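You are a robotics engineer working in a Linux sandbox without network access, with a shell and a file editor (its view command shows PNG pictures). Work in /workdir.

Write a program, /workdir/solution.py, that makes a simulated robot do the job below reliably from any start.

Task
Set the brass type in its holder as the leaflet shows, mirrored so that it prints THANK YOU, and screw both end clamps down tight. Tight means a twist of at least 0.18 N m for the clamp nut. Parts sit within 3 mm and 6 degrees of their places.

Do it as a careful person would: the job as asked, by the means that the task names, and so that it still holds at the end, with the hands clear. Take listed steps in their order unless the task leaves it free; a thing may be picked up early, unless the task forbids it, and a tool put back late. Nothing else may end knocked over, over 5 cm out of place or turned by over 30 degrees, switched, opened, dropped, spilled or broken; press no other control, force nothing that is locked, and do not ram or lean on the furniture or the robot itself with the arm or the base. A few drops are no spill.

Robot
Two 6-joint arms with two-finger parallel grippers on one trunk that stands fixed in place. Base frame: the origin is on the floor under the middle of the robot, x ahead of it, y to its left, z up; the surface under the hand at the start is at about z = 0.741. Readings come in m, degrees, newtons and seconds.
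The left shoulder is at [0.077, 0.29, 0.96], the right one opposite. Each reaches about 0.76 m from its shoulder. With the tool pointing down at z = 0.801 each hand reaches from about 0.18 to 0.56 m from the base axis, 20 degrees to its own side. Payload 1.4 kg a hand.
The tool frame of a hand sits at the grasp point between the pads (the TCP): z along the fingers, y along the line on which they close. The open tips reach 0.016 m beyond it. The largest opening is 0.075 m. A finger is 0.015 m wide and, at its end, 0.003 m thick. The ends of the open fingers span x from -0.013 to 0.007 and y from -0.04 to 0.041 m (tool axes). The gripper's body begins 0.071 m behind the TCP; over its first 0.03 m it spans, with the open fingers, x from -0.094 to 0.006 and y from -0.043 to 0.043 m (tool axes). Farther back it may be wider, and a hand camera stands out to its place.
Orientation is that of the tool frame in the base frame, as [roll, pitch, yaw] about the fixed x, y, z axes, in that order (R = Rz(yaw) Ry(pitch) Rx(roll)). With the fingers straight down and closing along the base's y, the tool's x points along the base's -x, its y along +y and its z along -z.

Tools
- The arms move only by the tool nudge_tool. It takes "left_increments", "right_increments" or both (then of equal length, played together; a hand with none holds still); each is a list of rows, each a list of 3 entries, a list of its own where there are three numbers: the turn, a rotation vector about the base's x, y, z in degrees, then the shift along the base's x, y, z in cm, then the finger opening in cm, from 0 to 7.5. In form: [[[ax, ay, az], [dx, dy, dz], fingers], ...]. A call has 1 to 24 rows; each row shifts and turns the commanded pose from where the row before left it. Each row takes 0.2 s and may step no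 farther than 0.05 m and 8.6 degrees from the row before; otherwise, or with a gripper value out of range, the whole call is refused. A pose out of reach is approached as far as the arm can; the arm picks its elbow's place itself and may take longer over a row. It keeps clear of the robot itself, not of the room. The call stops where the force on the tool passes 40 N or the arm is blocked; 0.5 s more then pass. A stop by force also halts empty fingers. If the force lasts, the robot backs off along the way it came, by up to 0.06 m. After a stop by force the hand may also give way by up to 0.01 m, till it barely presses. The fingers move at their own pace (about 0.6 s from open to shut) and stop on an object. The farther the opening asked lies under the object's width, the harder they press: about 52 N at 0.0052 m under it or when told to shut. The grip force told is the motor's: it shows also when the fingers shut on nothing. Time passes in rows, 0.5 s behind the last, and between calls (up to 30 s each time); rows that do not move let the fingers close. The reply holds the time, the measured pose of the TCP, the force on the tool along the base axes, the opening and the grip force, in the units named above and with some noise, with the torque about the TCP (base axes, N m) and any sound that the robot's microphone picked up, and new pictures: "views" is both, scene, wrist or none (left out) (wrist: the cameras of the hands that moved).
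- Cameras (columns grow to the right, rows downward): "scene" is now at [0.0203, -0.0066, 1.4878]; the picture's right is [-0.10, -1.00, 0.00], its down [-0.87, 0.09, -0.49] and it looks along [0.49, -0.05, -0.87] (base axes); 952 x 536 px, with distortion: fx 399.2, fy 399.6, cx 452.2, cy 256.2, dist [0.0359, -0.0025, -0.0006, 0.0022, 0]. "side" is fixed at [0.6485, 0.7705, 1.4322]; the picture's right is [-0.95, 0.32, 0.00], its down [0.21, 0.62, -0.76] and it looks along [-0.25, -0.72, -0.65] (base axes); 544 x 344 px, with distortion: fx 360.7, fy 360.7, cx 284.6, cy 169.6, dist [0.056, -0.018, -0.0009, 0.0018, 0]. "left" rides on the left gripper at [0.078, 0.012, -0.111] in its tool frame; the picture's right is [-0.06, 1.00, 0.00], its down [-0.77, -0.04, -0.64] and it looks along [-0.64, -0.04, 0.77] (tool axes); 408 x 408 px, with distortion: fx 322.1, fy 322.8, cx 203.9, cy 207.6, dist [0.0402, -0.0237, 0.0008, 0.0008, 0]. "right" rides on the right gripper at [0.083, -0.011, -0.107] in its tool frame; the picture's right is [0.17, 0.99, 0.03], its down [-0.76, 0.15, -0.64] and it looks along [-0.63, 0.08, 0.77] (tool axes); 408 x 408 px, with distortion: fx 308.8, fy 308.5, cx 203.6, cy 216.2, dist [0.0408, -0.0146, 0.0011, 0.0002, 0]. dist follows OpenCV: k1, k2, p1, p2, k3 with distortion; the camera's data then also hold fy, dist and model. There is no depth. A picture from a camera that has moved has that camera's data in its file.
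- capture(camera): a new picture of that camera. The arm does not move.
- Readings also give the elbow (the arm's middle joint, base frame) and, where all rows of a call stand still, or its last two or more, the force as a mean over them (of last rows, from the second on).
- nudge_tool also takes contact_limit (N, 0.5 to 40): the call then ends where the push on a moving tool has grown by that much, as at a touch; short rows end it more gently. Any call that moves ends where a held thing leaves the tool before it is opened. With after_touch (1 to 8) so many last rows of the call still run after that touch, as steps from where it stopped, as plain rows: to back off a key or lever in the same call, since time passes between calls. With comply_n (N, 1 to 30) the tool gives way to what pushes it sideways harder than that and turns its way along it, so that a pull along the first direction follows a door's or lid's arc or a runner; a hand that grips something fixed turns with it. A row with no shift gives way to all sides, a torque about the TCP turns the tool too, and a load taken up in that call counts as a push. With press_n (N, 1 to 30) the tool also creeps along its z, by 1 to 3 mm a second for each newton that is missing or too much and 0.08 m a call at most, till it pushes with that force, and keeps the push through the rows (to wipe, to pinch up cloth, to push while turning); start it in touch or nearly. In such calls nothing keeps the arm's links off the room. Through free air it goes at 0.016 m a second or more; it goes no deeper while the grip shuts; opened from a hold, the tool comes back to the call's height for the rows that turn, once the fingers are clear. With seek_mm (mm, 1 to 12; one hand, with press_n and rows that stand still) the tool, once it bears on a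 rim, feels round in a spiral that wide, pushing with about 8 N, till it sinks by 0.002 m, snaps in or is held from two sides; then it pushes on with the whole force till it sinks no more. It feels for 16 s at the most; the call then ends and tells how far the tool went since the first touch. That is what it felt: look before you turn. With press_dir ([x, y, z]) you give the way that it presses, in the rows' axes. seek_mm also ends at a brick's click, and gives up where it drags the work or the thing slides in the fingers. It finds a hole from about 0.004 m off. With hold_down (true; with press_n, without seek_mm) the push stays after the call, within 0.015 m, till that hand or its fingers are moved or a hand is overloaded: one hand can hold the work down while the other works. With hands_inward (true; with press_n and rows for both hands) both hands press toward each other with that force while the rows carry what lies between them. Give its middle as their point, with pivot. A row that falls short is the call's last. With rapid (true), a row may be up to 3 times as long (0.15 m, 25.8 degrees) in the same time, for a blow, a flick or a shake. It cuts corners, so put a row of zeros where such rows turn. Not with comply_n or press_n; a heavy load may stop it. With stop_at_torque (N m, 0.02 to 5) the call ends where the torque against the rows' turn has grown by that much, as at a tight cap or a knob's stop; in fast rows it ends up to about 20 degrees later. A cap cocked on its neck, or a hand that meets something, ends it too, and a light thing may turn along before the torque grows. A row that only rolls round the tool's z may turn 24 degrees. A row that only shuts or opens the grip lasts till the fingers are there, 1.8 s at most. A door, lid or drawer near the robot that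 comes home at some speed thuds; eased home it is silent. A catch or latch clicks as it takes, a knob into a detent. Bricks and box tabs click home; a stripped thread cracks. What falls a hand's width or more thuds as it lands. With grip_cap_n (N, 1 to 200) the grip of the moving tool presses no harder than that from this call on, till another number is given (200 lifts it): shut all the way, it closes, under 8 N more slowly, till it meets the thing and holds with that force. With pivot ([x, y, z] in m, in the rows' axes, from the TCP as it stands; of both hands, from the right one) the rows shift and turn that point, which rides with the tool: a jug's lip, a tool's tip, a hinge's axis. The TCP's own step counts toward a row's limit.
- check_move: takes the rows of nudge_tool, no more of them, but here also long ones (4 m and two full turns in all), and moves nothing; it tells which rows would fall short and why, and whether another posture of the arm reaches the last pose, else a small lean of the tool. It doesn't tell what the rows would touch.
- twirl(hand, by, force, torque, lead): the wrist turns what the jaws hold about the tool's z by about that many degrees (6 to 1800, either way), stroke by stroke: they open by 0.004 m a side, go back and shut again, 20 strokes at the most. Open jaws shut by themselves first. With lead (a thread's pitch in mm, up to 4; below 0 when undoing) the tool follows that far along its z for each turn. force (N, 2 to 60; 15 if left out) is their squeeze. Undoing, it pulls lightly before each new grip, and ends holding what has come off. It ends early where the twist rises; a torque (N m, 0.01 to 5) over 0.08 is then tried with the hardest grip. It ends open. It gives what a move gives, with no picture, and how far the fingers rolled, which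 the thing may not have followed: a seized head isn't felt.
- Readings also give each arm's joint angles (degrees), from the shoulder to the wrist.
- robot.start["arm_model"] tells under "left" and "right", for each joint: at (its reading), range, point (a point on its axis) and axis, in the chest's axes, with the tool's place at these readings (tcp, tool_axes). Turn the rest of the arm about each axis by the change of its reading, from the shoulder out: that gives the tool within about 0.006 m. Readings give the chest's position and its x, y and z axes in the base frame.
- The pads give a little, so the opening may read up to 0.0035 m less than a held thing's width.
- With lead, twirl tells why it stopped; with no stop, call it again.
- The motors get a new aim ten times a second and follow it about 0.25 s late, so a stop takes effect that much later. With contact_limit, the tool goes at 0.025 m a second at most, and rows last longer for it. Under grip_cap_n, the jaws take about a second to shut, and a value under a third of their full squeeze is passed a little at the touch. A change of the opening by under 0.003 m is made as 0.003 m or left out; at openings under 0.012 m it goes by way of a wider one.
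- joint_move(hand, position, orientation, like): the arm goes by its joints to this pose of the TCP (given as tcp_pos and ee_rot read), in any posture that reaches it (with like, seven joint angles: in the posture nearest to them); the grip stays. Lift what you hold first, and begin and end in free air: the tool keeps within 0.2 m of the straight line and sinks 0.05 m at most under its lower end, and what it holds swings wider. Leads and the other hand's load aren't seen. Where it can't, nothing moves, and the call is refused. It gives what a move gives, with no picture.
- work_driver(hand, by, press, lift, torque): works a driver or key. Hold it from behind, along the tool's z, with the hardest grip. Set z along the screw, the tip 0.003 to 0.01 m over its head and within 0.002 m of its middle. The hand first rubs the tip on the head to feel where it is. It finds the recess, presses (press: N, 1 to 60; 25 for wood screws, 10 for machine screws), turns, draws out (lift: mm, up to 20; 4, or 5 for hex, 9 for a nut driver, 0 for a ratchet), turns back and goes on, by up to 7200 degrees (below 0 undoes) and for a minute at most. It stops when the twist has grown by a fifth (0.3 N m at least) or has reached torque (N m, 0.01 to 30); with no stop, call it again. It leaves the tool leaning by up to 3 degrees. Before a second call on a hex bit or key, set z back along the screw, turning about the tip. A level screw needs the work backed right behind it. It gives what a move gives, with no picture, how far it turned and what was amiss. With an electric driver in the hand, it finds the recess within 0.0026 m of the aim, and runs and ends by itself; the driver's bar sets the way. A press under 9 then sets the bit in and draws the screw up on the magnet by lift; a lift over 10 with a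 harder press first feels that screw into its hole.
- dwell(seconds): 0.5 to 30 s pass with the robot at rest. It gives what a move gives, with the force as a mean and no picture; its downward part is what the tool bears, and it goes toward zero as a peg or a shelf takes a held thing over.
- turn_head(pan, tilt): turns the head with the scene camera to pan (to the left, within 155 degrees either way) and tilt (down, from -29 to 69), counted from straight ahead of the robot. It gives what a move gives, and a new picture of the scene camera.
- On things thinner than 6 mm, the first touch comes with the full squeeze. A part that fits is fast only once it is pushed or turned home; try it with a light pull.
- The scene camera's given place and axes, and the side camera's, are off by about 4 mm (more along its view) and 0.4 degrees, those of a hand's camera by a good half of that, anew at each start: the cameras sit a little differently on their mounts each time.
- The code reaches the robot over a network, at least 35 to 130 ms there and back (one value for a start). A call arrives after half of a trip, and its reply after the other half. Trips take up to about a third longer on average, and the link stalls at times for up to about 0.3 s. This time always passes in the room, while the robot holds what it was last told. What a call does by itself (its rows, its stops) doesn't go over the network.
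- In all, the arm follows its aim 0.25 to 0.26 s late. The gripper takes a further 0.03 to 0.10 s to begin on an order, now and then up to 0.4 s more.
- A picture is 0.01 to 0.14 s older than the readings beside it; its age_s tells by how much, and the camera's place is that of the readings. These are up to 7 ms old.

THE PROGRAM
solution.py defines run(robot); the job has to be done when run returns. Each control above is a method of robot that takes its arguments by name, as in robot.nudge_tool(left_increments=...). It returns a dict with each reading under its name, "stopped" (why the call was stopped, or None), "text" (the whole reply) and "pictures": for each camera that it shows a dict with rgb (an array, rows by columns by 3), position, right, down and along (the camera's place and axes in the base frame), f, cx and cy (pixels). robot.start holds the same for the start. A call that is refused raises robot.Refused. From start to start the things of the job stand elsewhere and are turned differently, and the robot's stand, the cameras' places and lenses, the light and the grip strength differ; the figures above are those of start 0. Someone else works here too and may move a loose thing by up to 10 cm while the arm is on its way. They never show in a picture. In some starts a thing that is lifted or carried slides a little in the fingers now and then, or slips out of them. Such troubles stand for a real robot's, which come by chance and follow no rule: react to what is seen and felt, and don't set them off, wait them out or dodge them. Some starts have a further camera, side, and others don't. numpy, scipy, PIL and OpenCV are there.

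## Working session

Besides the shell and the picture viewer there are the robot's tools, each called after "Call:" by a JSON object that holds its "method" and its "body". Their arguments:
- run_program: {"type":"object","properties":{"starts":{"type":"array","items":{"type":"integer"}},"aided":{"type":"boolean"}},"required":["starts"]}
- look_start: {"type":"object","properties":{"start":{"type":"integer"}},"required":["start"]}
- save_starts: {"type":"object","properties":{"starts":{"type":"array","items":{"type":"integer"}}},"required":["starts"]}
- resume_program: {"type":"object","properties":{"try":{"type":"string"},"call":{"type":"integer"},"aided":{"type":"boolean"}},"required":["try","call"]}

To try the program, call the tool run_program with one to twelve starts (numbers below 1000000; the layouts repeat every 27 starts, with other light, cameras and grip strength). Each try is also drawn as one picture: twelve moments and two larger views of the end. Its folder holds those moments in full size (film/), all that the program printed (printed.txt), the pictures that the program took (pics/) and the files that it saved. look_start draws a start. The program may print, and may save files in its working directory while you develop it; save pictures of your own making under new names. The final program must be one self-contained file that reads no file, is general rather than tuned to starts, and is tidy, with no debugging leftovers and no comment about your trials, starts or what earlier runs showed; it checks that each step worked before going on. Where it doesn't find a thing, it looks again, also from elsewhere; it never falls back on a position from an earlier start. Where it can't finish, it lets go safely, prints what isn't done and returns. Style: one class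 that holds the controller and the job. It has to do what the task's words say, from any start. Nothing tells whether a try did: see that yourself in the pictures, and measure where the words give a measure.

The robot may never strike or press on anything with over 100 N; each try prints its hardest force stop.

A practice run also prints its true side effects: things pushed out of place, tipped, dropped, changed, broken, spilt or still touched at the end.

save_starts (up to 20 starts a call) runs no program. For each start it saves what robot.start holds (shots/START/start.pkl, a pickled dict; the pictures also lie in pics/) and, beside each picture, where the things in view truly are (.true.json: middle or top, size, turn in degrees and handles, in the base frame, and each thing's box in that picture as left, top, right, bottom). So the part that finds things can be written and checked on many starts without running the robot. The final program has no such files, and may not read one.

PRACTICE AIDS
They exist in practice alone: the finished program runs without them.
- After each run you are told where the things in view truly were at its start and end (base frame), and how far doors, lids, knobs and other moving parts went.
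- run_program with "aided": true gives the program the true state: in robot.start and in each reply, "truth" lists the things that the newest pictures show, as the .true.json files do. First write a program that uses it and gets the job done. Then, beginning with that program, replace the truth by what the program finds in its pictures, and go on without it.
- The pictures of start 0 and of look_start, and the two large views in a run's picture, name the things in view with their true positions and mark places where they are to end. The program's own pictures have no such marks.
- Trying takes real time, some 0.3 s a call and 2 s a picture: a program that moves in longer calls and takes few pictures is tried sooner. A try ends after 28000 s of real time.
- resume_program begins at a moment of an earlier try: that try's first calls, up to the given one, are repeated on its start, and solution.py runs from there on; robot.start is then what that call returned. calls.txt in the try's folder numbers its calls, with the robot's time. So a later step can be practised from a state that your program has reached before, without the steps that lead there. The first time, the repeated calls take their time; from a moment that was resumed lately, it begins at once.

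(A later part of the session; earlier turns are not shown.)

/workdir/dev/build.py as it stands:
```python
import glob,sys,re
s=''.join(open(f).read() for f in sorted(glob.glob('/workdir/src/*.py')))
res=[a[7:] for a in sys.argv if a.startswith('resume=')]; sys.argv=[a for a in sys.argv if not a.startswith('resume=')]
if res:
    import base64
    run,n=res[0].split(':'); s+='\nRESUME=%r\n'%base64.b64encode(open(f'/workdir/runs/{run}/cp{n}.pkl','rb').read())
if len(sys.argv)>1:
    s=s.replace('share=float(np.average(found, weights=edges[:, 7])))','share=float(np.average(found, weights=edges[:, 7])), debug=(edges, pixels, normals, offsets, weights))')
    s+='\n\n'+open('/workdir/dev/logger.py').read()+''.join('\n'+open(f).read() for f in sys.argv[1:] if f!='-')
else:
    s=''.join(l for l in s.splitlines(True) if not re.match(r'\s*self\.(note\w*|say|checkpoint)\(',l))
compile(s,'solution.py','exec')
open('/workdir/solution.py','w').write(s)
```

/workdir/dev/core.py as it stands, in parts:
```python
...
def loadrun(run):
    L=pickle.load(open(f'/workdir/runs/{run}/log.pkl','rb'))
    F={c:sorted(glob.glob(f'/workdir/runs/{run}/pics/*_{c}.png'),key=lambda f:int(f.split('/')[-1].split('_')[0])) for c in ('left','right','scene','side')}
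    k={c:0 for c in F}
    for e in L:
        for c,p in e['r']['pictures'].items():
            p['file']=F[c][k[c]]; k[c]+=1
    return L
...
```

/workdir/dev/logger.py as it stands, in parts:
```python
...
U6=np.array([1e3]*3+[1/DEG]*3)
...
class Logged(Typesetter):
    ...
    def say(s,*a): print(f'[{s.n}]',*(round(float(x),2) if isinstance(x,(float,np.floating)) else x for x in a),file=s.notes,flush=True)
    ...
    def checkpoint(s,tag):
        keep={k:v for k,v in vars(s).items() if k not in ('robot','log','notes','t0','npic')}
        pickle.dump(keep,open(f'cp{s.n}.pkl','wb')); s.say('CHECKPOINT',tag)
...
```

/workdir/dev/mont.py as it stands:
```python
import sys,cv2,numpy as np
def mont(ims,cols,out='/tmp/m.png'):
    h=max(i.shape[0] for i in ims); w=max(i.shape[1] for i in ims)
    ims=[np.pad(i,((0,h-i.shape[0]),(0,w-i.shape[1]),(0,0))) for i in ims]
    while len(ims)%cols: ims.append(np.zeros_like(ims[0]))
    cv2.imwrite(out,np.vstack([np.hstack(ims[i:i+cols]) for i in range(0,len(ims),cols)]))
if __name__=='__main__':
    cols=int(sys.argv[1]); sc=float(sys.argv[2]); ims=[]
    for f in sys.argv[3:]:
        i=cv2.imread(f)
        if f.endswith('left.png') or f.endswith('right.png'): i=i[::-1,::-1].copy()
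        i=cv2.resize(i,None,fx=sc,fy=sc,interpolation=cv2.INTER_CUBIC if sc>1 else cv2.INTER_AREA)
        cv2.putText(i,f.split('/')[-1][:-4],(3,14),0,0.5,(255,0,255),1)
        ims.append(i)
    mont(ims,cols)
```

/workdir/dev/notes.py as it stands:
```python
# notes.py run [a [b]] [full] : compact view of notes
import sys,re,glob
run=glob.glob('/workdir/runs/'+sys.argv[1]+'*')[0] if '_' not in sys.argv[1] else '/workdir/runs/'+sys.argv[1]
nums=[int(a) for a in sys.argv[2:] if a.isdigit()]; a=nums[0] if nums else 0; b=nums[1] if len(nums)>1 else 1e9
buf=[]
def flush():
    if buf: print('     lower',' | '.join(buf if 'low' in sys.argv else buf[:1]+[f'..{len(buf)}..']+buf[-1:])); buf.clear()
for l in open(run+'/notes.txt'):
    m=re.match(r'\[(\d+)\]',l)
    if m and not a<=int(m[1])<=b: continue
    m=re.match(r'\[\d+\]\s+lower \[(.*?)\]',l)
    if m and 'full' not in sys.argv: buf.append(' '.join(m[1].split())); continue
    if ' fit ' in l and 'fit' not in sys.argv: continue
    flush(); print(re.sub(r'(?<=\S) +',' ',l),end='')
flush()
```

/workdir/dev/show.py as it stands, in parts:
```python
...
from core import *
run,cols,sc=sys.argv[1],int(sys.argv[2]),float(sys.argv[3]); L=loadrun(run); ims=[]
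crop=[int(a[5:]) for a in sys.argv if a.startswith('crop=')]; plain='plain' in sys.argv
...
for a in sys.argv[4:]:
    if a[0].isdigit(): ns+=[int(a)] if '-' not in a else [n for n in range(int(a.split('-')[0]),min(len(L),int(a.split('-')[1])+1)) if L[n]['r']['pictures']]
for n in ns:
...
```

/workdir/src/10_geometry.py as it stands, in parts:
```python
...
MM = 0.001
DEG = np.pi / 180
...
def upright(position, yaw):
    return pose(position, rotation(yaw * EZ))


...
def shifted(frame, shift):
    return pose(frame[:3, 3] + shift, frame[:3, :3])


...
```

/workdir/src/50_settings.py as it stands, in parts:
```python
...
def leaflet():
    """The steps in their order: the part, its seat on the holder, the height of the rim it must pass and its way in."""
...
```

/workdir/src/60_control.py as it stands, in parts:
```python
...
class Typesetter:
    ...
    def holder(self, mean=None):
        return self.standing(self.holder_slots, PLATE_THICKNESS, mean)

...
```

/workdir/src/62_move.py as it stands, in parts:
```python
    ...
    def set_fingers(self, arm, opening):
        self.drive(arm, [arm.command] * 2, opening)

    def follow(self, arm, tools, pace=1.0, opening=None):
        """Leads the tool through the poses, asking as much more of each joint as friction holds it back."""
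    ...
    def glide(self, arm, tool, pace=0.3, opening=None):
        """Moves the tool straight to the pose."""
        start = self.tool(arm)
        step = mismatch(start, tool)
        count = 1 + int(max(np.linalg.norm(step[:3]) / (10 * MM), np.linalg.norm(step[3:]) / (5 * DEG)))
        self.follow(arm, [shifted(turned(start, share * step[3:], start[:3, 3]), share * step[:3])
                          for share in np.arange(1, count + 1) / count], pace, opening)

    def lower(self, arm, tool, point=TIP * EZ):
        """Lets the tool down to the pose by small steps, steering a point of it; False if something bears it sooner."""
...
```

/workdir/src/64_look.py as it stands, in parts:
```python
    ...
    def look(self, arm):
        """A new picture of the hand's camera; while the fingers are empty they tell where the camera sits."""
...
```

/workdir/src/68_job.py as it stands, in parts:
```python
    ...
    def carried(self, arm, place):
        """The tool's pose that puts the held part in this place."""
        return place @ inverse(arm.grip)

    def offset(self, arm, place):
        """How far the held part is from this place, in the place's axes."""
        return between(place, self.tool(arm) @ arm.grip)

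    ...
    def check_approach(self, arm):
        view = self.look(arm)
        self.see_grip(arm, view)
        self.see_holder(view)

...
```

Call:
{"method": "resume_program", "body": {"try": "027_start2", "call": 190, "aided": true}}

```text
start 2: the program ran to its end; ended at 348 s after 80 calls; force stops 0; side effects: type nut is still touched; picture: runs/028_start2/film.png
truly, at the start (base frame, m): letter t type middle [0.328, -0.044, 0.753], turned 154.0 degrees; letter h type middle [0.581, 0.067, 0.753], turned 82.0 degrees; letter a type middle [0.425, -0.025, 0.753], turned -116.0 degrees; letter n type middle [0.61, -0.333, 0.753], turned -32.0 degrees; letter k type middle [0.437, -0.252, 0.753], turned -79.0 degrees; heart type middle [0.556, -0.146, 0.753], turned 53.0 degrees; letter y type middle [0.403, 0.05, 0.753], turned -108.0 degrees; letter o type middle [0.335, 0.004, 0.753], turned 135.0 degrees; letter u type middle [0.625, -0.171, 0.753], turned 36.0 degrees; end clamp middle [0.348, -0.296, 0.747], turned 103.0 degrees; end clamp middle [0.505, 0.29, 0.747], turned 108.0 degrees; clamp nut middle [0.607, -0.396, 0.747], turned 67.0 degrees; clamp nut middle [0.529, -0.283, 0.747], turned -168.0 degrees
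truly, at the end (base frame, m): letter t type middle [0.328, -0.044, 0.753], turned 154.0 degrees; letter h type middle [0.581, 0.067, 0.753], turned 82.0 degrees; letter a type middle [0.425, -0.025, 0.753], turned -116.0 degrees; letter n type middle [0.61, -0.333, 0.753], turned -32.0 degrees; letter k type middle [0.437, -0.252, 0.753], turned -79.0 degrees; heart type middle [0.556, -0.146, 0.753], turned 53.0 degrees; letter y type middle [0.403, 0.05, 0.753], turned -108.0 degrees; letter o type middle [0.335, 0.004, 0.753], turned 135.0 degrees; letter u type middle [0.625, -0.171, 0.753], turned 36.0 degrees; end clamp middle [0.482, -0.148, 0.759], turned -90.0 degrees; end clamp middle [0.505, 0.29, 0.747], turned 108.0 degrees; clamp nut middle [0.607, -0.396, 0.747], turned 67.0 degrees; clamp nut middle [0.483, -0.161, 0.776], turned 68.0 degrees; proof card middle [0.767, -0.226, 0.848], turned -94.0 degrees
calls 270 pics 10 t 347 real 96 cpu 1
```

```bash
cd /workdir; python3 dev/notes.py 028 low fit
```

```text
[190] polar [ 19.3 25.3 45.9 -94.8 15. ] [ 19.2 44.5 82.3 52.1 104.6 95.6] [[-148. -88. 2. -88. 2. -118.]
 [ 173. 118. 175. 88. 178. 118.]]
[193] fit grip 1.00 34 [-0.1 -0. 0.1 -0. 0.1 0. ]
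[193] fit holder 0.99 118 [ 0.1 0.7 -0.3 0.2 0. 0.2]
     lower -1.5 0.8 16.2 | -1.7 0.5 12.5 | -1.3 0.5 12.6 | -0.7 0.5 11.2 | -0.8 -0.1 8.7 | -0.9 0. 8.6 | -0.8 0. 8.5 | -0.8 0. 8.4
[201] PECK False [ 0.2 -0.7 6.2 -0.3 -0.3 60.5] [-6.7 -1.8 3.5]
[202] fit grip 0.97 34 [ 0.2 0.1 0.3 -0.3 0.7 0. ]
[202] fit holder 1.00 116 [ 0.5 0.5 -0.9 0.2 -0. 0.1]
     lower -1. -1.6 15. | -1.9 -1. 12.8 | 1.2 -0.5 12.7 | 0.2 0.4 10.9 | -0.5 0.1 10. | -0.1 0.3 8.8 | -0.1 0.1 8.9 | -0. 0.1 8.8 | -0. 0.1 8.6
[213] PECK False [-0.1 -0.1 6.6 0.4 0.5 59.6] [-0.9 0.3 3.8]
[214] fit grip 1.00 34 [-0.1 0. 0. -0.3 0.4 -0. ]
[214] fit holder 1.00 116 [ 0.2 0.6 -0.6 0.2 -0. 0. ]
     lower -2.3 0.4 15.1 | -0.9 0.6 14.3 | -1.1 0.5 12.7 | 0.9 0.4 10.6 | 0.8 0.4 10.6 | -0.6 0.5 9.4 | -0.6 0.5 9.4 | -0.6 0.5 9.2 | -0.7 0.3 9.1
[225] PECK False [-0. -0.8 7. -0.3 -0.1 59.8] [-2.4 -1.2 4.7]
[226] fit grip 1.00 34 [ 0.1 0. 0. -0.2 0.6 -0. ]
[226] fit holder 0.99 116 [ 0.4 0.6 -0.6 0.1 -0. 0. ]
     lower -1.1 -1. 14.8 | -1.5 -1. 13.6 | -1.9 -0.3 12. | -2.5 -0.3 10.7 | -0.2 1. 10.9 | -0.4 0.5 10.7 | -0.3 0.6 10.6
[235] PECK False [-0.4 -0.5 8.4 0.1 0.9 60.2] [-3.1 0.2 3.7]
[236] fit grip 1.00 34 [-0.7 -0.2 -0.9 -0.3 0.4 0. ]
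[236] SLID [-0.7 -0.2 -0.9 -0.3 0.4 0. ]
[236] fit holder 1.00 117 [-0.1 0.2 -0.3 0.1 0. 0.1]
     lower -0.2 0.2 16.4 | -0.4 0.1 14.4 | -0.7 0.4 13.4 | -1. 0.5 10.7 | -1.1 0.3 10. | -1.1 0.3 9.9 | -1. 0.3 9.8
[245] PECK False [ 0.1 -1. 7.6 -0.5 -0.1 60.3] [-5.2 -2.1 3.5]
[246] fit grip 1.00 34 [ 0. 0. -0.2 -0.3 0.6 0. ]
[246] fit holder 1.00 116 [ 0.5 0.4 -0.3 0. 0. 0.1]
     lower -0.8 -0.7 16.1 | -0.7 -0.1 13.8 | -0.9 -0.1 13.3 | -0.7 1.5 11.7 | -0.4 1.2 11.7 | -0.5 1.2 11.4 | -0.5 1.2 11.2
[255] PECK False [-0.8 -0.5 9.2 -0.2 0.7 60.1] [-2.9 -0.7 4. ]
[256] fit grip 0.79 34 [-0.8 -0.2 -0.7 0.1 -1.1 -0. ]
[256] SLID [-0.8 -0.2 -0.7 0.1 -1.1 -0. ]
[256] fit holder 1.00 117 [ 0.2 0.3 -0.6 0. -0. 0.1]
[257] fit grip 0.79 34 [-0.2 -0. 0.2 -0.1 -0.5 -0. ]
[257] fit holder 1.00 118 [ 0. 0.1 -0.2 0.1 0. 0.1]
[257] CHECKPOINT on
[258] turn 10 [-0.5 -1.1 8.7 0.4 -0.3 50.4] [-5.5 -1.7 5.2] [14. 0. 9.]
[259] turn 20 [ 0.9 -0.3 8.7 0.2 -0.6 40.1] [-6. -2.1 3.5] [13. 1. 4.]
[260] turn 30 [ 1.2 -0. 8.7 0. -0.8 30.3] [-6. -2. 2.8] [16. -2. 5.]
[261] turn 40 [ 1.5 0.1 8.8 -0.6 -1.1 20.2] [-5.9 -1.9 3.3] [16. -7. 5.]
[262] turn 50 [ 1.3 0.6 9. -0.8 -1.6 10.2] [-1.1 0.5 3.9] [16. -7. 7.]
[263] turn 60 [ 1.3 0.9 9. -1.1 -2. -0.1] [0.5 2. 2.4] [ 8. -3. -3.]
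[264] turn 70 [ 2.3 2.1 8.5 -1.1 -2.7 -10.1] [3.4 1.5 2.2] [ 6. 11. 0.]
[265] turn 80 [ 2.5 1.9 8.4 -1.3 -3.2 -20. ] [0.1 1.1 3.2] [-1. 4. 5.]
[266] TEXT right hand out of reach, approached as far as the arm can: row 1 (row 1: joint 6 at its end (1 is at the shoulder); short by 0.001 m and 4.0 degrees)
[266] turn 90 [ 2.5 1.5 8.1 -1.4 -3.2 -20. ] [-3.2 -0.3 2.6] [2. 1. 6.]
[267] TEXT right hand out of reach, approached as far as the arm can: row 1 (row 1: joint 6 at its end (1 is at the shoulder); short by 0.001 m and 5.0 degrees)
[267] turn 100 [ 2.4 1.2 8. -1.5 -3.2 -20.5] [-5.8 -1.2 2.1] [-1. 1. 4.]
[268] TEXT right hand out of reach, approached as far as the arm can: row 1 (row 1: joint 6 at its end (1 is at the shoulder); short by 0.001 m and 5.0 degrees)
[268] turn 110 [ 2.4 1.3 8.1 -1.5 -3.2 -20.5] [-5.2 0.4 3.5] [-4. 5. 9.]
[269] TEXT right hand out of reach, approached as far as the arm can: row 1 (row 1: joint 6 at its end (1 is at the shoulder); short by 0.001 m and 5.0 degrees)
[269] turn 120 [ 0.8 1.1 8.1 -1.6 -2.6 -20.6] [-3.4 1.2 4.4] [-7. -3. 2.]
[270] fit grip 0.85 34 [-0.2 -0. 0.3 -0. -0.9 -0. ]
[270] fit holder 0.96 69 [ 1.7 -0.2 -0.1 0.1 0.1 -0.4]
[270] CHECKPOINT turned
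```

```bash
cd /workdir; cat dev/core.py; python3 - <<'E'
s=open('/workdir/dev/show.py').read()
s=s.replace("L=loadrun(run);","L={e['n']:e for e in loadrun(run)};").replace("[n for n in range(int(a.split('-')[0]),min(len(L),int(a.split('-')[1])+1)) if L[n]['r']['pictures']]","[n for n in range(int(a.split('-')[0]),int(a.split('-')[1])+1) if n in L and L[n]['r']['pictures']]")
open('/workdir/dev/show.py','w').write(s)
E
cd dev; python3 show.py 028_start2 4 3 193 202 214 226 236 246 256 270 crop=55 plain; python3 - <<'E'
from core import *
L={e['n']:e for e in loadrun('028_start2')}
for n in (201,213,225,235,245,255,269): print(n,L[n]['r']['right_tcp_pos'],L[n]['r']['right_ee_rot'],L[n]['r']['right_width'])
E
```

```text
import glob as _g
for _f in sorted(_g.glob('/workdir/src/[1-5]*.py')): exec(compile(open(_f).read().replace('share=float(np.average(found, weights=edges[:, 7])))','share=float(np.average(found, weights=edges[:, 7])), debug=(edges, pixels, normals, offsets, weights))'),_f,'exec'))
import pickle,json,glob,time,sys
from mont import mont
np.set_printoptions(precision=4,suppress=True,linewidth=170)
def loadrun(run):
    L=pickle.load(open(f'/workdir/runs/{run}/log.pkl','rb'))
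    F={c:sorted(glob.glob(f'/workdir/runs/{run}/pics/*_{c}.png'),key=lambda f:int(f.split('/')[-1].split('_')[0])) for c in ('left','right','scene','side')}
    k={c:0 for c in F}
    for e in L:
        for c,p in e['r']['pictures'].items():
            p['file']=F[c][k[c]]; k[c]+=1
    return L
def pic(p): return dict(p,rgb=cv2.imread(p['file'])[:,:,::-1].copy())
def read_pose(r,h): return pose(r[h+'_tcp_pos'],Rotation.from_euler('xyz',r[h+'_ee_rot'],degrees=True).as_matrix())
def tname(t):
    n=t['name']; return 'nut' if 'nut' in n else 'clamp' if 'clamp' in n else 'heart' if 'heart' in n else n.split()[1].upper() if 'letter' in n else None
def tpose(t,z):
    P=upright([*t['centre'][:2],z],t['yaw']*DEG)
    return P@pose((CLAMP_NOSE-CLAMP_TAIL)/2*EX) if tname(t)=='clamp' else P
def draw(view,fits,sc=2,crop=None,size=None):
    i=cv2.resize(view.image[:,:,::-1].clip(0,255).astype(np.uint8),None,fx=sc,fy=sc,interpolation=cv2.INTER_CUBIC)
    for f in fits:
        if not f.count: continue
        e=f.debug[0]; px=project(view,apply(f.pose,e[:,:3])); w=f.debug[4]
        for u,k in zip(px,w): cv2.circle(i,tuple(np.round(((u+.5)*sc-.5)*16).astype(int)),14,(255,0,255) if k>.2 else (255,255,0),-1,cv2.LINE_AA,4)
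    if crop is not None:
        u=((crop[:2]+.5)*sc).astype(int); r=int(crop[2]*sc); i=np.pad(i,((400,400),(400,400),(0,0)))[u[1]+400-r:u[1]+400+r,u[0]+400-r:u[0]+400+r]
    if size: i=cv2.resize(i,(size,size),interpolation=cv2.INTER_AREA)
    return i[::-1,::-1].copy()
def jac(ch,q):
    T=forward(ch,q); return np.transpose([mismatch(T,forward(ch,q+1e-6*u))/1e-6 for u in np.eye(6)])
def chains(L): return {h:make_chain(L[0]['r']['arm_model'][h],pose(L[0]['r']['chest position'])) for h in ('left','right')}
201 [0.4782, -0.1537, 0.7911] [178.3, 16.9, 163.7] 0.024
213 [0.4794, -0.1562, 0.7914] [177.3, 16.8, 162.3] 0.024
225 [0.478, -0.1536, 0.7916] [178.3, 16.8, 163.0] 0.0243
235 [0.4793, -0.1563, 0.7931] [177.3, 16.4, 162.8] 0.024
245 [0.4785, -0.154, 0.7932] [178.2, 17.2, 163.5] 0.024
255 [0.48, -0.1563, 0.7948] [177.4, 16.8, 162.7] 0.0243
269 [0.4849, -0.1563, 0.7931] [179.0, 15.5, 82.5] 0.0243
```

View /tmp/m.png

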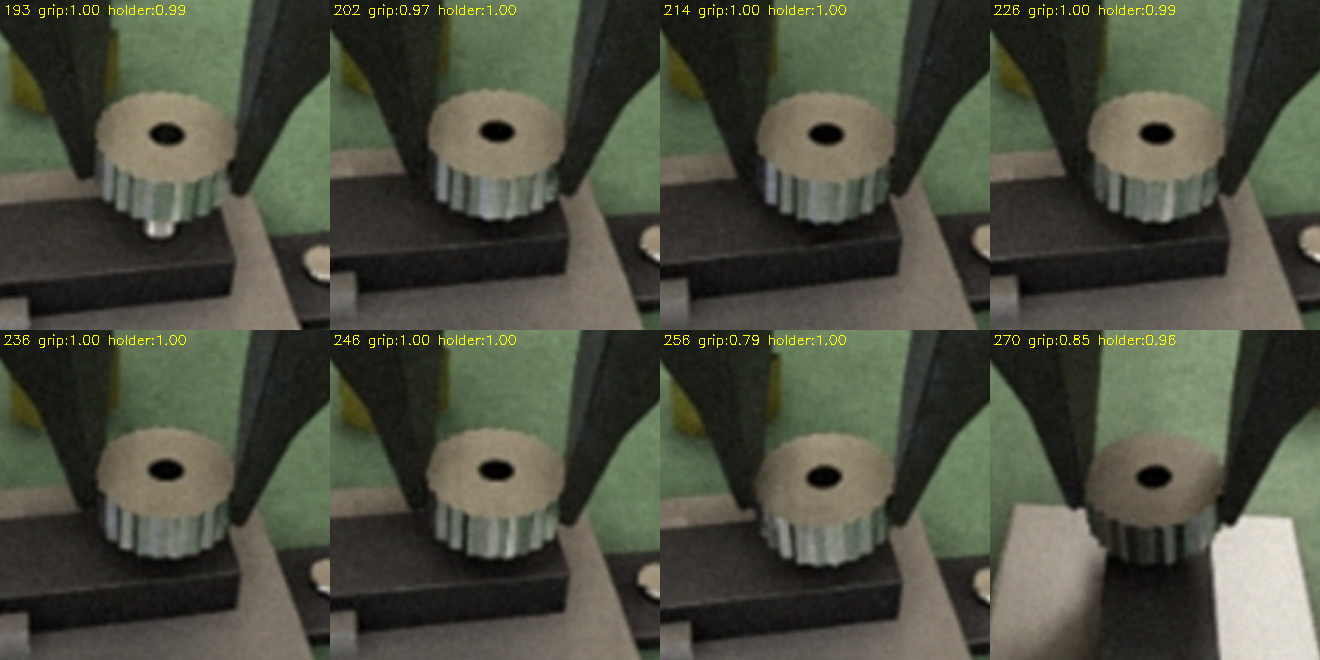

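```bash
cd /workdir/dev; python3 - <<'E'
from core import *
L={e['n']:e for e in loadrun('028_start2')}
for n in (193,201,203,204,213,215,216,225,227,228,235,237,238,245,247,248,255):
    r=L[n]['r']; print(n,r['t'],r['right_tcp_pos'],r['right_width'],r['right_finger_force'],r['right_force'],r['stopped'])
for n in (193,202,214,226,236,246,256,270):
    r=L[n]['r']
    for t in r['truth']:
        if 'nut' in t['name'] and abs(t['centre'][0]-.48)<.02: print(n,{k:v for k,v in t.items() if k not in('box','name')})
print([t['name'] for t in r['truth']])
E
cat ../runs/028_start2/printed.txt | tail -5; ls ../runs/028_start2
```

```text
calls 270 pics 10 t 347 real 96 cpu 1
calls.txt
cp257.pkl
cp270.pkl
film
film.png
log.pkl
notes.txt
pics
printed.txt
solution.pyTraceback (most recent call last):
  File "<stdin>", line 4, in <module>
KeyError: 't'
```

```bash
cd /workdir/dev; python3 - <<'E'
from core import *
L={e['n']:e for e in loadrun('028_start2')}
for n in (192,201,203,204,213,215,216,225,227,228,235,237,238,245,247,248,255):
    r=L[n]['r']; print(n,r['t'],r['right_tcp_pos'],r['right_width'],r['right_finger_force'],r['right_force'],r['stopped'])
for n in (193,202,214,226,236,246,256,270):
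    r=L[n]['r']
    for t in r['truth']:
        if 'nut' in t['name'] and abs(t['centre'][0]-.48)<.02: print(n,{k:v for k,v in t.items() if k not in('box','name')})
print([t['name'] for t in r['truth']])
E
```

```text
192 271.1 [0.4774, -0.1531, 0.799] 0.0246 50.1 [0.4, 0.5, 1.9] None
201 278.8 [0.4782, -0.1537, 0.7911] 0.024 50.1 [-6.7, -1.8, 3.5] None
203 280.9 [0.4797, -0.1559, 0.8088] 0.024 50.6 [-0.3, 0.9, -3.3] None
204 282.5 [0.4792, -0.1583, 0.7977] 0.024 49.5 [-2.5, -1.0, 1.3] None
213 291.1 [0.4794, -0.1562, 0.7914] 0.024 49.8 [-0.9, 0.3, 3.8] None
215 293.2 [0.4782, -0.1544, 0.81] 0.024 50.4 [2.3, 0.6, -3.0] None
216 294.7 [0.4765, -0.1541, 0.7977] 0.024 49.9 [-2.1, -0.7, 1.3] None
225 303.4 [0.478, -0.1536, 0.7916] 0.0243 49.4 [-2.4, -1.2, 4.7] None
227 305.4 [0.4805, -0.1556, 0.8118] 0.0243 50.5 [-1.3, 0.5, -2.4] None
228 307.2 [0.4791, -0.1581, 0.7974] 0.0243 50.1 [-6.0, -1.4, 1.1] None
235 313.9 [0.4793, -0.1563, 0.7931] 0.024 50.4 [-3.1, 0.2, 3.7] None
237 316.0 [0.4801, -0.1527, 0.8134] 0.024 50.0 [-0.6, -0.3, -2.4] None
238 317.7 [0.4791, -0.154, 0.8] 0.024 50.3 [-0.8, -0.2, 1.2] None
245 324.5 [0.4785, -0.154, 0.7932] 0.024 50.0 [-5.2, -2.1, 3.5] None
247 326.6 [0.4798, -0.1575, 0.8111] 0.024 50.1 [-0.6, -0.1, -3.6] None
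248 328.2 [0.4799, -0.1579, 0.7996] 0.024 49.8 [-0.4, 0.3, 1.2] None
255 334.9 [0.48, -0.1563, 0.7948] 0.0243 49.6 [-2.9, -0.7, 4.0] None
193 {'centre': [0.48, -0.159, 0.783], 'size': [0.026, 0.026, 0.012], 'yaw': 161.0, 'tilt': 1, 'foot_top_z': [0.777, 0.79]}
202 {'centre': [0.482, -0.16, 0.776], 'size': [0.026, 0.026, 0.012], 'yaw': 151.0, 'tilt': 0, 'foot_top_z': [0.77, 0.782]}
214 {'centre': [0.482, -0.16, 0.776], 'size': [0.026, 0.026, 0.012], 'yaw': 149.0, 'tilt': 0, 'foot_top_z': [0.77, 0.782]}
226 {'centre': [0.482, -0.16, 0.776], 'size': [0.026, 0.026, 0.012], 'yaw': 147.0, 'tilt': 0, 'foot_top_z': [0.77, 0.782]}
236 {'centre': [0.482, -0.16, 0.776], 'size': [0.026, 0.026, 0.012], 'yaw': 150.0, 'tilt': 0, 'foot_top_z': [0.77, 0.782]}
246 {'centre': [0.482, -0.16, 0.776], 'size': [0.026, 0.026, 0.012], 'yaw': 150.0, 'tilt': 0, 'foot_top_z': [0.77, 0.782]}
256 {'centre': [0.482, -0.159, 0.777], 'size': [0.026, 0.026, 0.012], 'yaw': 148.0, 'tilt': 6, 'foot_top_z': [0.769, 0.784]}
270 {'centre': [0.483, -0.161, 0.776], 'size': [0.026, 0.026, 0.012], 'yaw': 68.0, 'tilt': 7, 'foot_top_z': [0.768, 0.784]}
['letter t type', 'letter h type', 'letter a type', 'letter n type', 'letter k type', 'heart type', 'letter y type', 'letter o type', 'letter u type', 'end clamp', 'end clamp', 'clamp nut', 'clamp nut', 'proof card']
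```

```bash
cd /workdir; cat > dev/e10.py <<'E'
class E10(Logged):
    def tr(s,arm):
        s.look(arm)
        for t in s.truth:
            if 'nut' in t['name'] and abs(t['centre'][0]-.48)<.04: s.say('   TRUE',t['centre'],t['yaw'],t.get('tilt'),t.get('foot_top_z'))
    def work(s):
        arm=[a for a in s.arms if a.held][0]; step=leaflet()[1]
        def aim(height,t=0): return s.holder() @ shifted(step.seat, (0, 0, height))@upright(0,s.turn+t*DEG)
        foot=lambda: arm.grip[:3,3]
        off=lambda t: s.offset(arm,aim(0,t))*U6
        s.glide(arm, s.carried(arm, aim(step.rim + 20 * MM,170)), 0.8)
        s.glide(arm, s.carried(arm, aim(step.rim + 7 * MM,170)), 0.15)
        s.check_approach(arm)
        ok=s.lower(arm, s.carried(arm, aim(-2 * MM,170)), foot())
        s.say('PECK',ok,off(170),arm.force); s.tr(arm); s.checkpoint('on')
        for k in range(6):
            h=off(170)[2]*MM
            for a in (170,110,50):
                s.follow(arm,[s.carried(arm,aim(h-2*MM,t)) for t in range(a-5,a-61,-5)],0.8)
                s.say('turn',a-60,off(a-60),arm.force,arm.torque*100,arm.width*1e3)
            s.set_fingers(arm,36*MM); s.say('open',off(-10)); s.tr(arm)
            h=min(h,off(-10)[2]*MM+1*MM)
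            s.follow(arm,[s.carried(arm,aim(h,t)) for t in range(-5,171,5)],1); s.say('back',off(170))
            s.set_fingers(arm,0); s.say('shut',off(170),arm.width*1e3); s.checkpoint('stroke')
JOB=E10
E
python3 dev/build.py dev/e10.py resume=027_start2:190
```

```text
(no output)
```

Call:
{"method": "resume_program", "body": {"try": "027_start2", "call": 190, "aided": true}}

```text
start 2: the program ran to its end; ended at 402 s after 62 calls; force stops 0; side effects: type nut is still touched; picture: runs/029_start2/film.png
truly, at the start (base frame, m): letter t type middle [0.328, -0.044, 0.753], turned 154.0 degrees; letter h type middle [0.581, 0.067, 0.753], turned 82.0 degrees; letter a type middle [0.425, -0.025, 0.753], turned -116.0 degrees; letter n type middle [0.61, -0.333, 0.753], turned -32.0 degrees; letter k type middle [0.437, -0.252, 0.753], turned -79.0 degrees; heart type middle [0.556, -0.146, 0.753], turned 53.0 degrees; letter y type middle [0.403, 0.05, 0.753], turned -108.0 degrees; letter o type middle [0.335, 0.004, 0.753], turned 135.0 degrees; letter u type middle [0.625, -0.171, 0.753], turned 36.0 degrees; end clamp middle [0.348, -0.296, 0.747], turned 103.0 degrees; end clamp middle [0.505, 0.29, 0.747], turned 108.0 degrees; clamp nut middle [0.607, -0.396, 0.747], turned 67.0 degrees; clamp nut middle [0.529, -0.283, 0.747], turned -168.0 degrees
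truly, at the end (base frame, m): letter t type middle [0.328, -0.044, 0.753], turned 154.0 degrees; letter h type middle [0.581, 0.067, 0.753], turned 82.0 degrees; letter a type middle [0.425, -0.025, 0.753], turned -116.0 degrees; letter n type middle [0.61, -0.333, 0.753], turned -32.0 degrees; letter k type middle [0.437, -0.252, 0.753], turned -79.0 degrees; heart type middle [0.556, -0.146, 0.753], turned 53.0 degrees; letter y type middle [0.403, 0.05, 0.753], turned -108.0 degrees; letter o type middle [0.335, 0.004, 0.753], turned 135.0 degrees; letter u type middle [0.625, -0.171, 0.753], turned 36.0 degrees; end clamp middle [0.482, -0.148, 0.759], turned -90.0 degrees; end clamp middle [0.505, 0.29, 0.747], turned 108.0 degrees; clamp nut middle [0.482, -0.16, 0.773], turned -103.0 degrees; proof card middle [0.767, -0.226, 0.848], turned -94.0 degrees
calls 252 pics 9 t 402 real 155 cpu 1
```

```bash
cd /workdir; python3 dev/notes.py 029 low fit
```

```text
[194] fit grip 1.00 35 [-0. -0. -0.1 0. 0.1 -0. ]
[194] fit holder 0.98 190 [ 0. 0.6 0.5 -0.5 -0. 0. ]
     lower -1.5 -0.3 15.3 | -1.6 0.7 13.1 | 0.6 0.9 12.7 | -0.1 0.9 10.9 | 0.3 0.8 9.5 | 0.3 0.7 8.7 | 0.6 0.6 8.2 | 0.5 0.3 8. | 0.5 0.3 7.9
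[203] PECK False [ 0.5 -0.3 5.8 -0.4 0.2 0.4] [1.8 0.5 3.7]
[204] TRUE [0.482, -0.16, 0.776] -96.0 0 [0.77, 0.782]
[204] CHECKPOINT on
[205] turn 110 [ 2.1 -0.3 7. -0.2 -0.3 0. ] [ 2.3 0.2 -1.5] [ -4. -10. 7.] 24.3
[206] turn 50 [ 1.7 0.4 6. -0.3 -0.7 0.4] [-4.8 -2.7 0.6] [-14. 0. 5.] 24.3
[207] turn -10 [ 1.2 -0. 5.7 -0.1 -0.2 -0.2] [-5.4 -2.4 1.2] [ -8. -19. 3.] 24.3
[208] open [ 1.1 -0. 5.7 -0.1 -0.1 -0.2]
[209] TRUE [0.482, -0.16, 0.775] 81.0 0 [0.769, 0.781]
[211] back [ 0.2 -0.7 5.5 -0.2 0. -0.4]
[212] shut [-0.2 -0.7 5.5 -0.2 0.1 -0.2] 24.3
[212] CHECKPOINT stroke
[213] turn 110 [ 0.7 -0.7 6.2 -0.1 -0.2 -0.1] [5. 0. 0.2] [ 0. 19. 3.] 24.3
[214] turn 50 [ 0.3 -0.1 5.3 -0.1 -0.4 0.4] [-4.3 -1.5 1.3] [-18. 9. 3.] 24.3
[215] turn -10 [ 0.2 -0.3 5.3 -0.1 -0.3 -0.1] [-6.2 -2.4 1. ] [-7. -5. 6.] 24.3
[216] open [ 0.8 0.1 5.7 0.1 -0.5 -0.1]
[217] TRUE [0.482, -0.16, 0.775] -101.0 0 [0.769, 0.781]
[219] back [ 0.3 -0.4 4.7 -0.1 -0.1 -0.2]
[220] shut [ 0.1 -0.6 4.7 -0.2 0. -0. ] 24.3
[220] CHECKPOINT stroke
[221] turn 110 [ 1.1 -0.7 5.2 -0.2 -0.3 -0.1] [ 0.6 -0.2 -0.7] [ 0. 13. 5.] 24.0
[222] turn 50 [ 0.8 0.2 4.2 -0.3 -0.5 0.1] [-2.8 -2.4 1.1] [-3. 1. 7.] 24.0
[223] turn -10 [ 0.3 -0.3 4.3 -0.2 -0.1 0.1] [-4.6 -1.5 1.3] [ -4. -16. 1.] 24.0
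[224] open [ 0.4 -0. 2.9 -0.3 -0.1 -0.2]
[225] TRUE [0.482, -0.16, 0.774] 78.0 0 [0.768, 0.78]
[227] back [ 0.8 0.4 3.3 -0.1 0.1 0.4]
[228] shut [ 1.3 -0.4 3.3 -0.1 -0.2 0.3] 24.3
[228] CHECKPOINT stroke
[229] turn 110 [ 1.9 -0.3 3.7 -0.1 -0.3 -0.1] [ 4.7 -0.2 -0.8] [ 6. 17. 5.] 24.3
[230] turn 50 [ 1.5 0.4 2.9 -0. -0.6 -0.1] [-6.9 -4.5 1.1] [-2. -6. 3.] 24.3
[231] turn -10 [ 1.2 0.2 2.9 0.3 -0.4 0.2] [-3.5 -2. 0.4] [-13. 44. 6.] 24.3
[232] open [-0.5 -0.7 2.7 0.1 0. 0.1]
[233] TRUE [0.482, -0.16, 0.774] -102.0 0 [0.768, 0.78]
[235] back [ 1.7 -0.2 2.2 -0.2 -0.1 0.2]
[236] shut [ 1.7 -0.2 2.2 -0.2 -0.1 0.1] 24.3
[236] CHECKPOINT stroke
[237] turn 110 [ 2.4 0.1 2.7 -0.3 -0.5 0.3] [ 0.9 -0.4 -2. ] [ 6. -16. 8.] 24.3
[238] turn 50 [ 1.9 0.7 1.7 -0.2 -0.6 0.5] [-3.8 -1.3 2.3] [-23. 1. 5.] 24.3
[239] turn -10 [ 1.6 0.3 1.4 0.1 -0.8 0.1] [-3.5 -2.5 1.9] [ 2. -3. 7.] 24.3
[240] open [ 0.2 -0.9 0.2 -0.2 -0.4 -0.3]
[241] TRUE [0.482, -0.16, 0.773] 78.0 0 [0.767, 0.779]
[243] back [ 1.5 0.4 0.3 -0.1 -0.1 0. ]
[244] shut [ 1.6 -0.1 0.2 -0.2 -0.1 -0. ] 24.3
[244] CHECKPOINT stroke
[245] turn 110 [ 2.6 0.1 0.9 -0.2 -0.5 -0. ] [5.2 0.3 1. ] [14. 29. 6.] 24.3
[246] turn 50 [ 1.8 0.8 -0.1 0.1 -0.6 0.3] [-3.5 -2.7 2.3] [-9. -1. 4.] 24.3
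[247] turn -10 [ 1.3 0.1 -0.5 0.2 -0.6 -0.1] [-1.8 -2.7 1.8] [-3. -2. 9.] 24.3
[248] open [-0.3 -0.4 -0.3 0.1 -0.1 -0.4]
[249] TRUE [0.482, -0.16, 0.773] -103.0 0 [0.767, 0.779]
[251] back [ 0.9 -0.2 -0.5 -0. 0.3 -0.1]
[252] shut [ 1.6 -0.3 -0.4 -0.1 0. -0.1] 24.3
[252] CHECKPOINT stroke
```

```bash
cd /workdir; cat > dev/e11.py <<'E'
class E11(Logged):
    def tr(s,arm):
        s.look(arm)
        for t in s.truth:
            if 'nut' in t['name'] and abs(t['centre'][0]-.48)<.04: s.say('   TRUE',t['centre'],t['yaw'],t.get('tilt'),t.get('foot_top_z'))
    def work(s):
        arm=[a for a in s.arms if a.held][0]; step=leaflet()[1]
        def aim(height,t=0): return s.holder() @ shifted(step.seat, (0, 0, height))@upright(0,s.turn+t*DEG)
        off=lambda t: s.offset(arm,aim(0,t))*U6
        for k in range(7):
            h=(2.3-k*.5)*MM; a=170; T=[]; tight=0
            while a>-10 or (tight and a>-15):
                d=3 if tight else 60 if k<3 else 10; a-=d
                s.follow(arm,[s.carried(arm,aim(h,t)) for t in np.linspace(a+d,a,8)[1:]],0.8)
                T.append(f'{arm.torque[2]:.2f}/{(arm.command-arm.joints)[5]/DEG:.1f}')
                if tight or arm.torque[2]>.14:
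                    tight+=1; s.say('turn',a,off(a),arm.force,arm.torque*100,(arm.command-arm.joints)[5]/DEG,arm.width*1e3)
                    if tight%5==1: s.tr(arm)
                    if tight>30: return
            s.say(k,*T)
            s.set_fingers(arm,36*MM); s.tr(arm)
            s.follow(arm,[s.carried(arm,aim(h,t)) for t in range(-5,171,5)],1)
            s.set_fingers(arm,0); s.checkpoint('stroke')
JOB=E11
E
python3 dev/build.py dev/e11.py resume=029_start2:252
```

```text
(no output)
```

Call:
{"method": "resume_program", "body": {"try": "029_start2", "call": 252, "aided": true}}

```text
start 2: the program ran to its end; ended at 570 s after 100 calls; force stops 0; side effects: none; picture: runs/030_start2/film.png
truly, at the start (base frame, m): letter t type middle [0.328, -0.044, 0.753], turned 154.0 degrees; letter h type middle [0.581, 0.067, 0.753], turned 82.0 degrees; letter a type middle [0.425, -0.025, 0.753], turned -116.0 degrees; letter n type middle [0.61, -0.333, 0.753], turned -32.0 degrees; letter k type middle [0.437, -0.252, 0.753], turned -79.0 degrees; heart type middle [0.556, -0.146, 0.753], turned 53.0 degrees; letter y type middle [0.403, 0.05, 0.753], turned -108.0 degrees; letter o type middle [0.335, 0.004, 0.753], turned 135.0 degrees; letter u type middle [0.625, -0.171, 0.753], turned 36.0 degrees; end clamp middle [0.348, -0.296, 0.747], turned 103.0 degrees; end clamp middle [0.505, 0.29, 0.747], turned 108.0 degrees; clamp nut middle [0.607, -0.396, 0.747], turned 67.0 degrees; clamp nut middle [0.529, -0.283, 0.747], turned -168.0 degrees
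truly, at the end (base frame, m): letter t type middle [0.328, -0.044, 0.753], turned 154.0 degrees; letter h type middle [0.581, 0.067, 0.753], turned 82.0 degrees; letter a type middle [0.425, -0.025, 0.753], turned -116.0 degrees; letter n type middle [0.61, -0.333, 0.753], turned -32.0 degrees; letter k type middle [0.437, -0.252, 0.753], turned -79.0 degrees; heart type middle [0.556, -0.146, 0.753], turned 53.0 degrees; letter y type middle [0.403, 0.05, 0.753], turned -108.0 degrees; letter o type middle [0.335, 0.004, 0.753], turned 135.0 degrees; letter u type middle [0.625, -0.171, 0.753], turned 36.0 degrees; end clamp middle [0.482, -0.148, 0.759], turned -90.0 degrees; end clamp middle [0.505, 0.29, 0.747], turned 108.0 degrees; clamp nut middle [0.607, -0.396, 0.747], turned 67.0 degrees; clamp nut middle [0.482, -0.16, 0.77], turned 73.0 degrees; proof card middle [0.767, -0.226, 0.848], turned -94.0 degrees
ed(arm,aim(h,t)) for t in np.linspace(a+d,a,8)[1:]],0.8)
    ~~~~~~~~^^^^^^^^^^^^^^^^^^^^^^^^^^^^^^^^^^^^^^^^^^^^^^^^^^^^^^^^^^^^^^^^^^^^^
  File "solution.py", line 991, in follow
    self.drive(arm, commands + commands[-1:], opening)
    ~~~~~~~~~~^^^^^^^^^^^^^^^^^^^^^^^^^^^^^^^^^^^^^^^^
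  File "solution.py", line 1517, in drive
    try: return super().drive(arm,commands,*a,**k)
                ~~~~~~~~~~~~~^^^^^^^^^^^^^^^^^^^^^
  File "solution.py", line 974, in drive
    raise Setback(f"the {arm.hand} arm was stopped: {reply['stopped']}")
<run_path>.Setback: the right arm was stopped: stopped in row 4 (right hand): the held thing left the tool; the commanded pose is now the measured one

calls 352 pics 11 t 570 real 209 cpu 1
```

```bash
cd /workdir; python3 dev/notes.py 030 low fit
```

```text
[255] 0 0.05/0.4 0.06/0.7 0.08/0.4
[257] TRUE [0.482, -0.16, 0.772] 78.0 0 [0.766, 0.778]
[260] CHECKPOINT stroke
[263] 1 0.08/0.5 0.07/0.7 0.07/0.2
[265] TRUE [0.482, -0.16, 0.772] -102.0 0 [0.766, 0.778]
[268] CHECKPOINT stroke
[271] 2 0.05/0.4 0.07/0.5 0.08/0.4
[273] TRUE [0.482, -0.16, 0.771] 79.0 0 [0.765, 0.777]
[276] CHECKPOINT stroke
[294] 3 0.03/0.1 0.06/0.2 0.03/0.0 0.06/0.5 0.06/0.4 0.04/0.3 0.07/0.6 0.10/0.2 0.04/0.3 0.11/0.8 0.10/0.6 0.10/0.3 0.10/0.4 0.08/0.2 0.04/0.1 0.03/0.2 0.10/0.2 0.05/0.1
[296] TRUE [0.482, -0.16, 0.771] -100.0 0 [0.765, 0.777]
[299] CHECKPOINT stroke
[316] turn 0 [ 2.9 0.6 0.2 0.1 -0.8 1.2] [-5.5 -3.8 0.6] [ -4. -12. 26.] 1.49 24.0
[317] TRUE [0.482, -0.16, 0.77] 91.0 0 [0.764, 0.776]
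[318] turn -3 [ 3.1 0.5 0.3 0.1 -1.1 1.2] [-4.8 -3.6 0.2] [ -6. -11. 32.] 1.56 24.0
[319] turn -6 [ 3.2 0.3 0.4 -0.1 -1.2 1.6] [-5.1 -3.7 1.2] [-7. 11. 34.] 2.05 24.0
[320] turn -9 [ 3. 0.2 1.3 0.1 -1.1 1.8] [-2.5 -2.6 -5.9] [-13. -21. 44.] 2.31 24.0
[321] turn -12 [ 3.1 0.3 0.7 0.1 -1.2 2. ] [-3.1 -3.8 0.3] [-10. 9. 49.] 2.5 24.3
[322] turn -15 [ 2.9 0.4 0.4 0.1 -1.2 2.6] [-1.7 -2. -0.1] [-13. -10. 54.] 3.18 24.3
[323] TRUE [0.482, -0.16, 0.77] 80.0 0 [0.764, 0.776]
[323] 4 0.08/0.1 0.06/0.2 0.07/0.7 0.11/0.0 0.10/0.2 0.08/0.2 0.05/0.4 0.05/0.2 0.10/0.4 0.04/0.5 0.08/0.5 0.05/0.4 0.11/0.3 0.10/0.3 0.10/-0.1 0.07/0.4 0.26/1.5 0.32/1.6 0.34/2.0 0.44/2.3 0.49/2.5 0.54/3.2
[325] TRUE [0.482, -0.16, 0.77] 80.0 0 [0.764, 0.776]
[328] CHECKPOINT stroke
[329] turn 160 [ 3.8 -0.2 1. -0.4 -0.9 2.1] [ 4.5 0.9 -2.6] [-13. 13. 47.] 2.86 24.3
[330] TRUE [0.482, -0.16, 0.77] 76.0 0 [0.764, 0.776]
[331] turn 157 [ 3.6 -0.2 -0. -0.2 -0.7 2.3] [2.4 0.6 1.6] [-4. 10. 55.] 3.1 24.6
[332] turn 154 [ 4.5 -0.4 0.8 -0.2 -0.9 1.9] [ 6.2 1.4 -1.8] [-4. 13. 50.] 2.79 24.6
[333] turn 151 [ 4.8 -0.4 0.9 -0.1 -1. 1.6] [ 6.4 -0.2 -1.6] [-4. 3. 43.] 2.59 25.0
[334] turn 148 [ 5.3 -0.5 0.9 -0.1 -1.1 0.2] [ 6.4 1.9 -1. ] [ 3. 22. 26.] 1.31 24.6
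[335] turn 145 [ 6. -0.1 0.7 -0. -1.4 0.4] [ 5. 1.2 -1.9] [ -2. -19. 15.] 1.47 24.6
[336] TRUE [0.482, -0.16, 0.77] 75.0 0 [0.764, 0.776]
[337] turn 142 [ 6.9 -0.1 0.7 0.1 -1.5 -0.2] [ 4.6 1.5 -1. ] [ 2. 11. 20.] 0.89 24.0
[338] turn 139 [ 7.2 0.2 0.9 0.2 -1.6 0.6] [ 4.5 2.3 -2.4] [ 6. 16. 30.] 1.55 24.0
[339] turn 136 [ 7. 0.1 0.8 0.1 -1.7 1. ] [5.6 1.9 0. ] [ 5. 31. 32.] 1.97 24.0
[340] turn 133 [ 6.7 0.3 0.8 0.2 -1.6 1. ] [ 6.5 2. -2.2] [-8. 3. 39.] 2.1 24.0
[341] turn 130 [ 6.8 0.6 0.7 0.3 -1.5 1.3] [ 6.2 1. -0.1] [ 9. 29. 49.] 2.52 24.0
[342] TRUE [0.482, -0.16, 0.77] 74.0 0 [0.764, 0.776]
[343] turn 127 [ 7. 1. 0.9 0.4 -1.6 1.5] [ 5. 1.9 -2.8] [ 2. 9. 50.] 2.8 24.0
[344] turn 124 [ 7.9 1.3 1. 0.6 -1.9 1.9] [ 7.2 0.7 -1.5] [ 9. 14. 52.] 3.24 24.0
[345] turn 121 [ 8.5 1.5 1.1 0.7 -1.9 1.3] [ 3.5 2.3 -4.6] [ 8. 9. 50.] 2.82 24.3
[346] turn 118 [ 9.8 1.7 1.2 0.9 -2.2 -0.5] [ 1.4 -0.1 -2.1] [ 8. 4. 19.] 1.09 23.4
[347] turn 115 [10.3 1.9 1.3 1. -2.3 -0.3] [ 4.1 1.4 -3.4] [-4. 2. 24.] 1.18 23.0
[348] TRUE [0.482, -0.16, 0.77] 73.0 0 [0.764, 0.776]
[349] turn 112 [10.9 2.6 1.2 0.3 -2.3 0.1] [ 3.8 -1. -3.5] [ 8. -2. 28.] 1.46 23.0
[350] turn 109 [11.5 2.6 1.2 0.4 -2.4 0.8] [ 4.1 1.2 -4.4] [ 2. -1. 34.] 2.2 23.0
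[351] turn 106 [12.1 3. 1.2 0.5 -2.5 0.8] [ 6.3 1.2 -3.9] [-2. 9. 38.] 2.29 23.0
```

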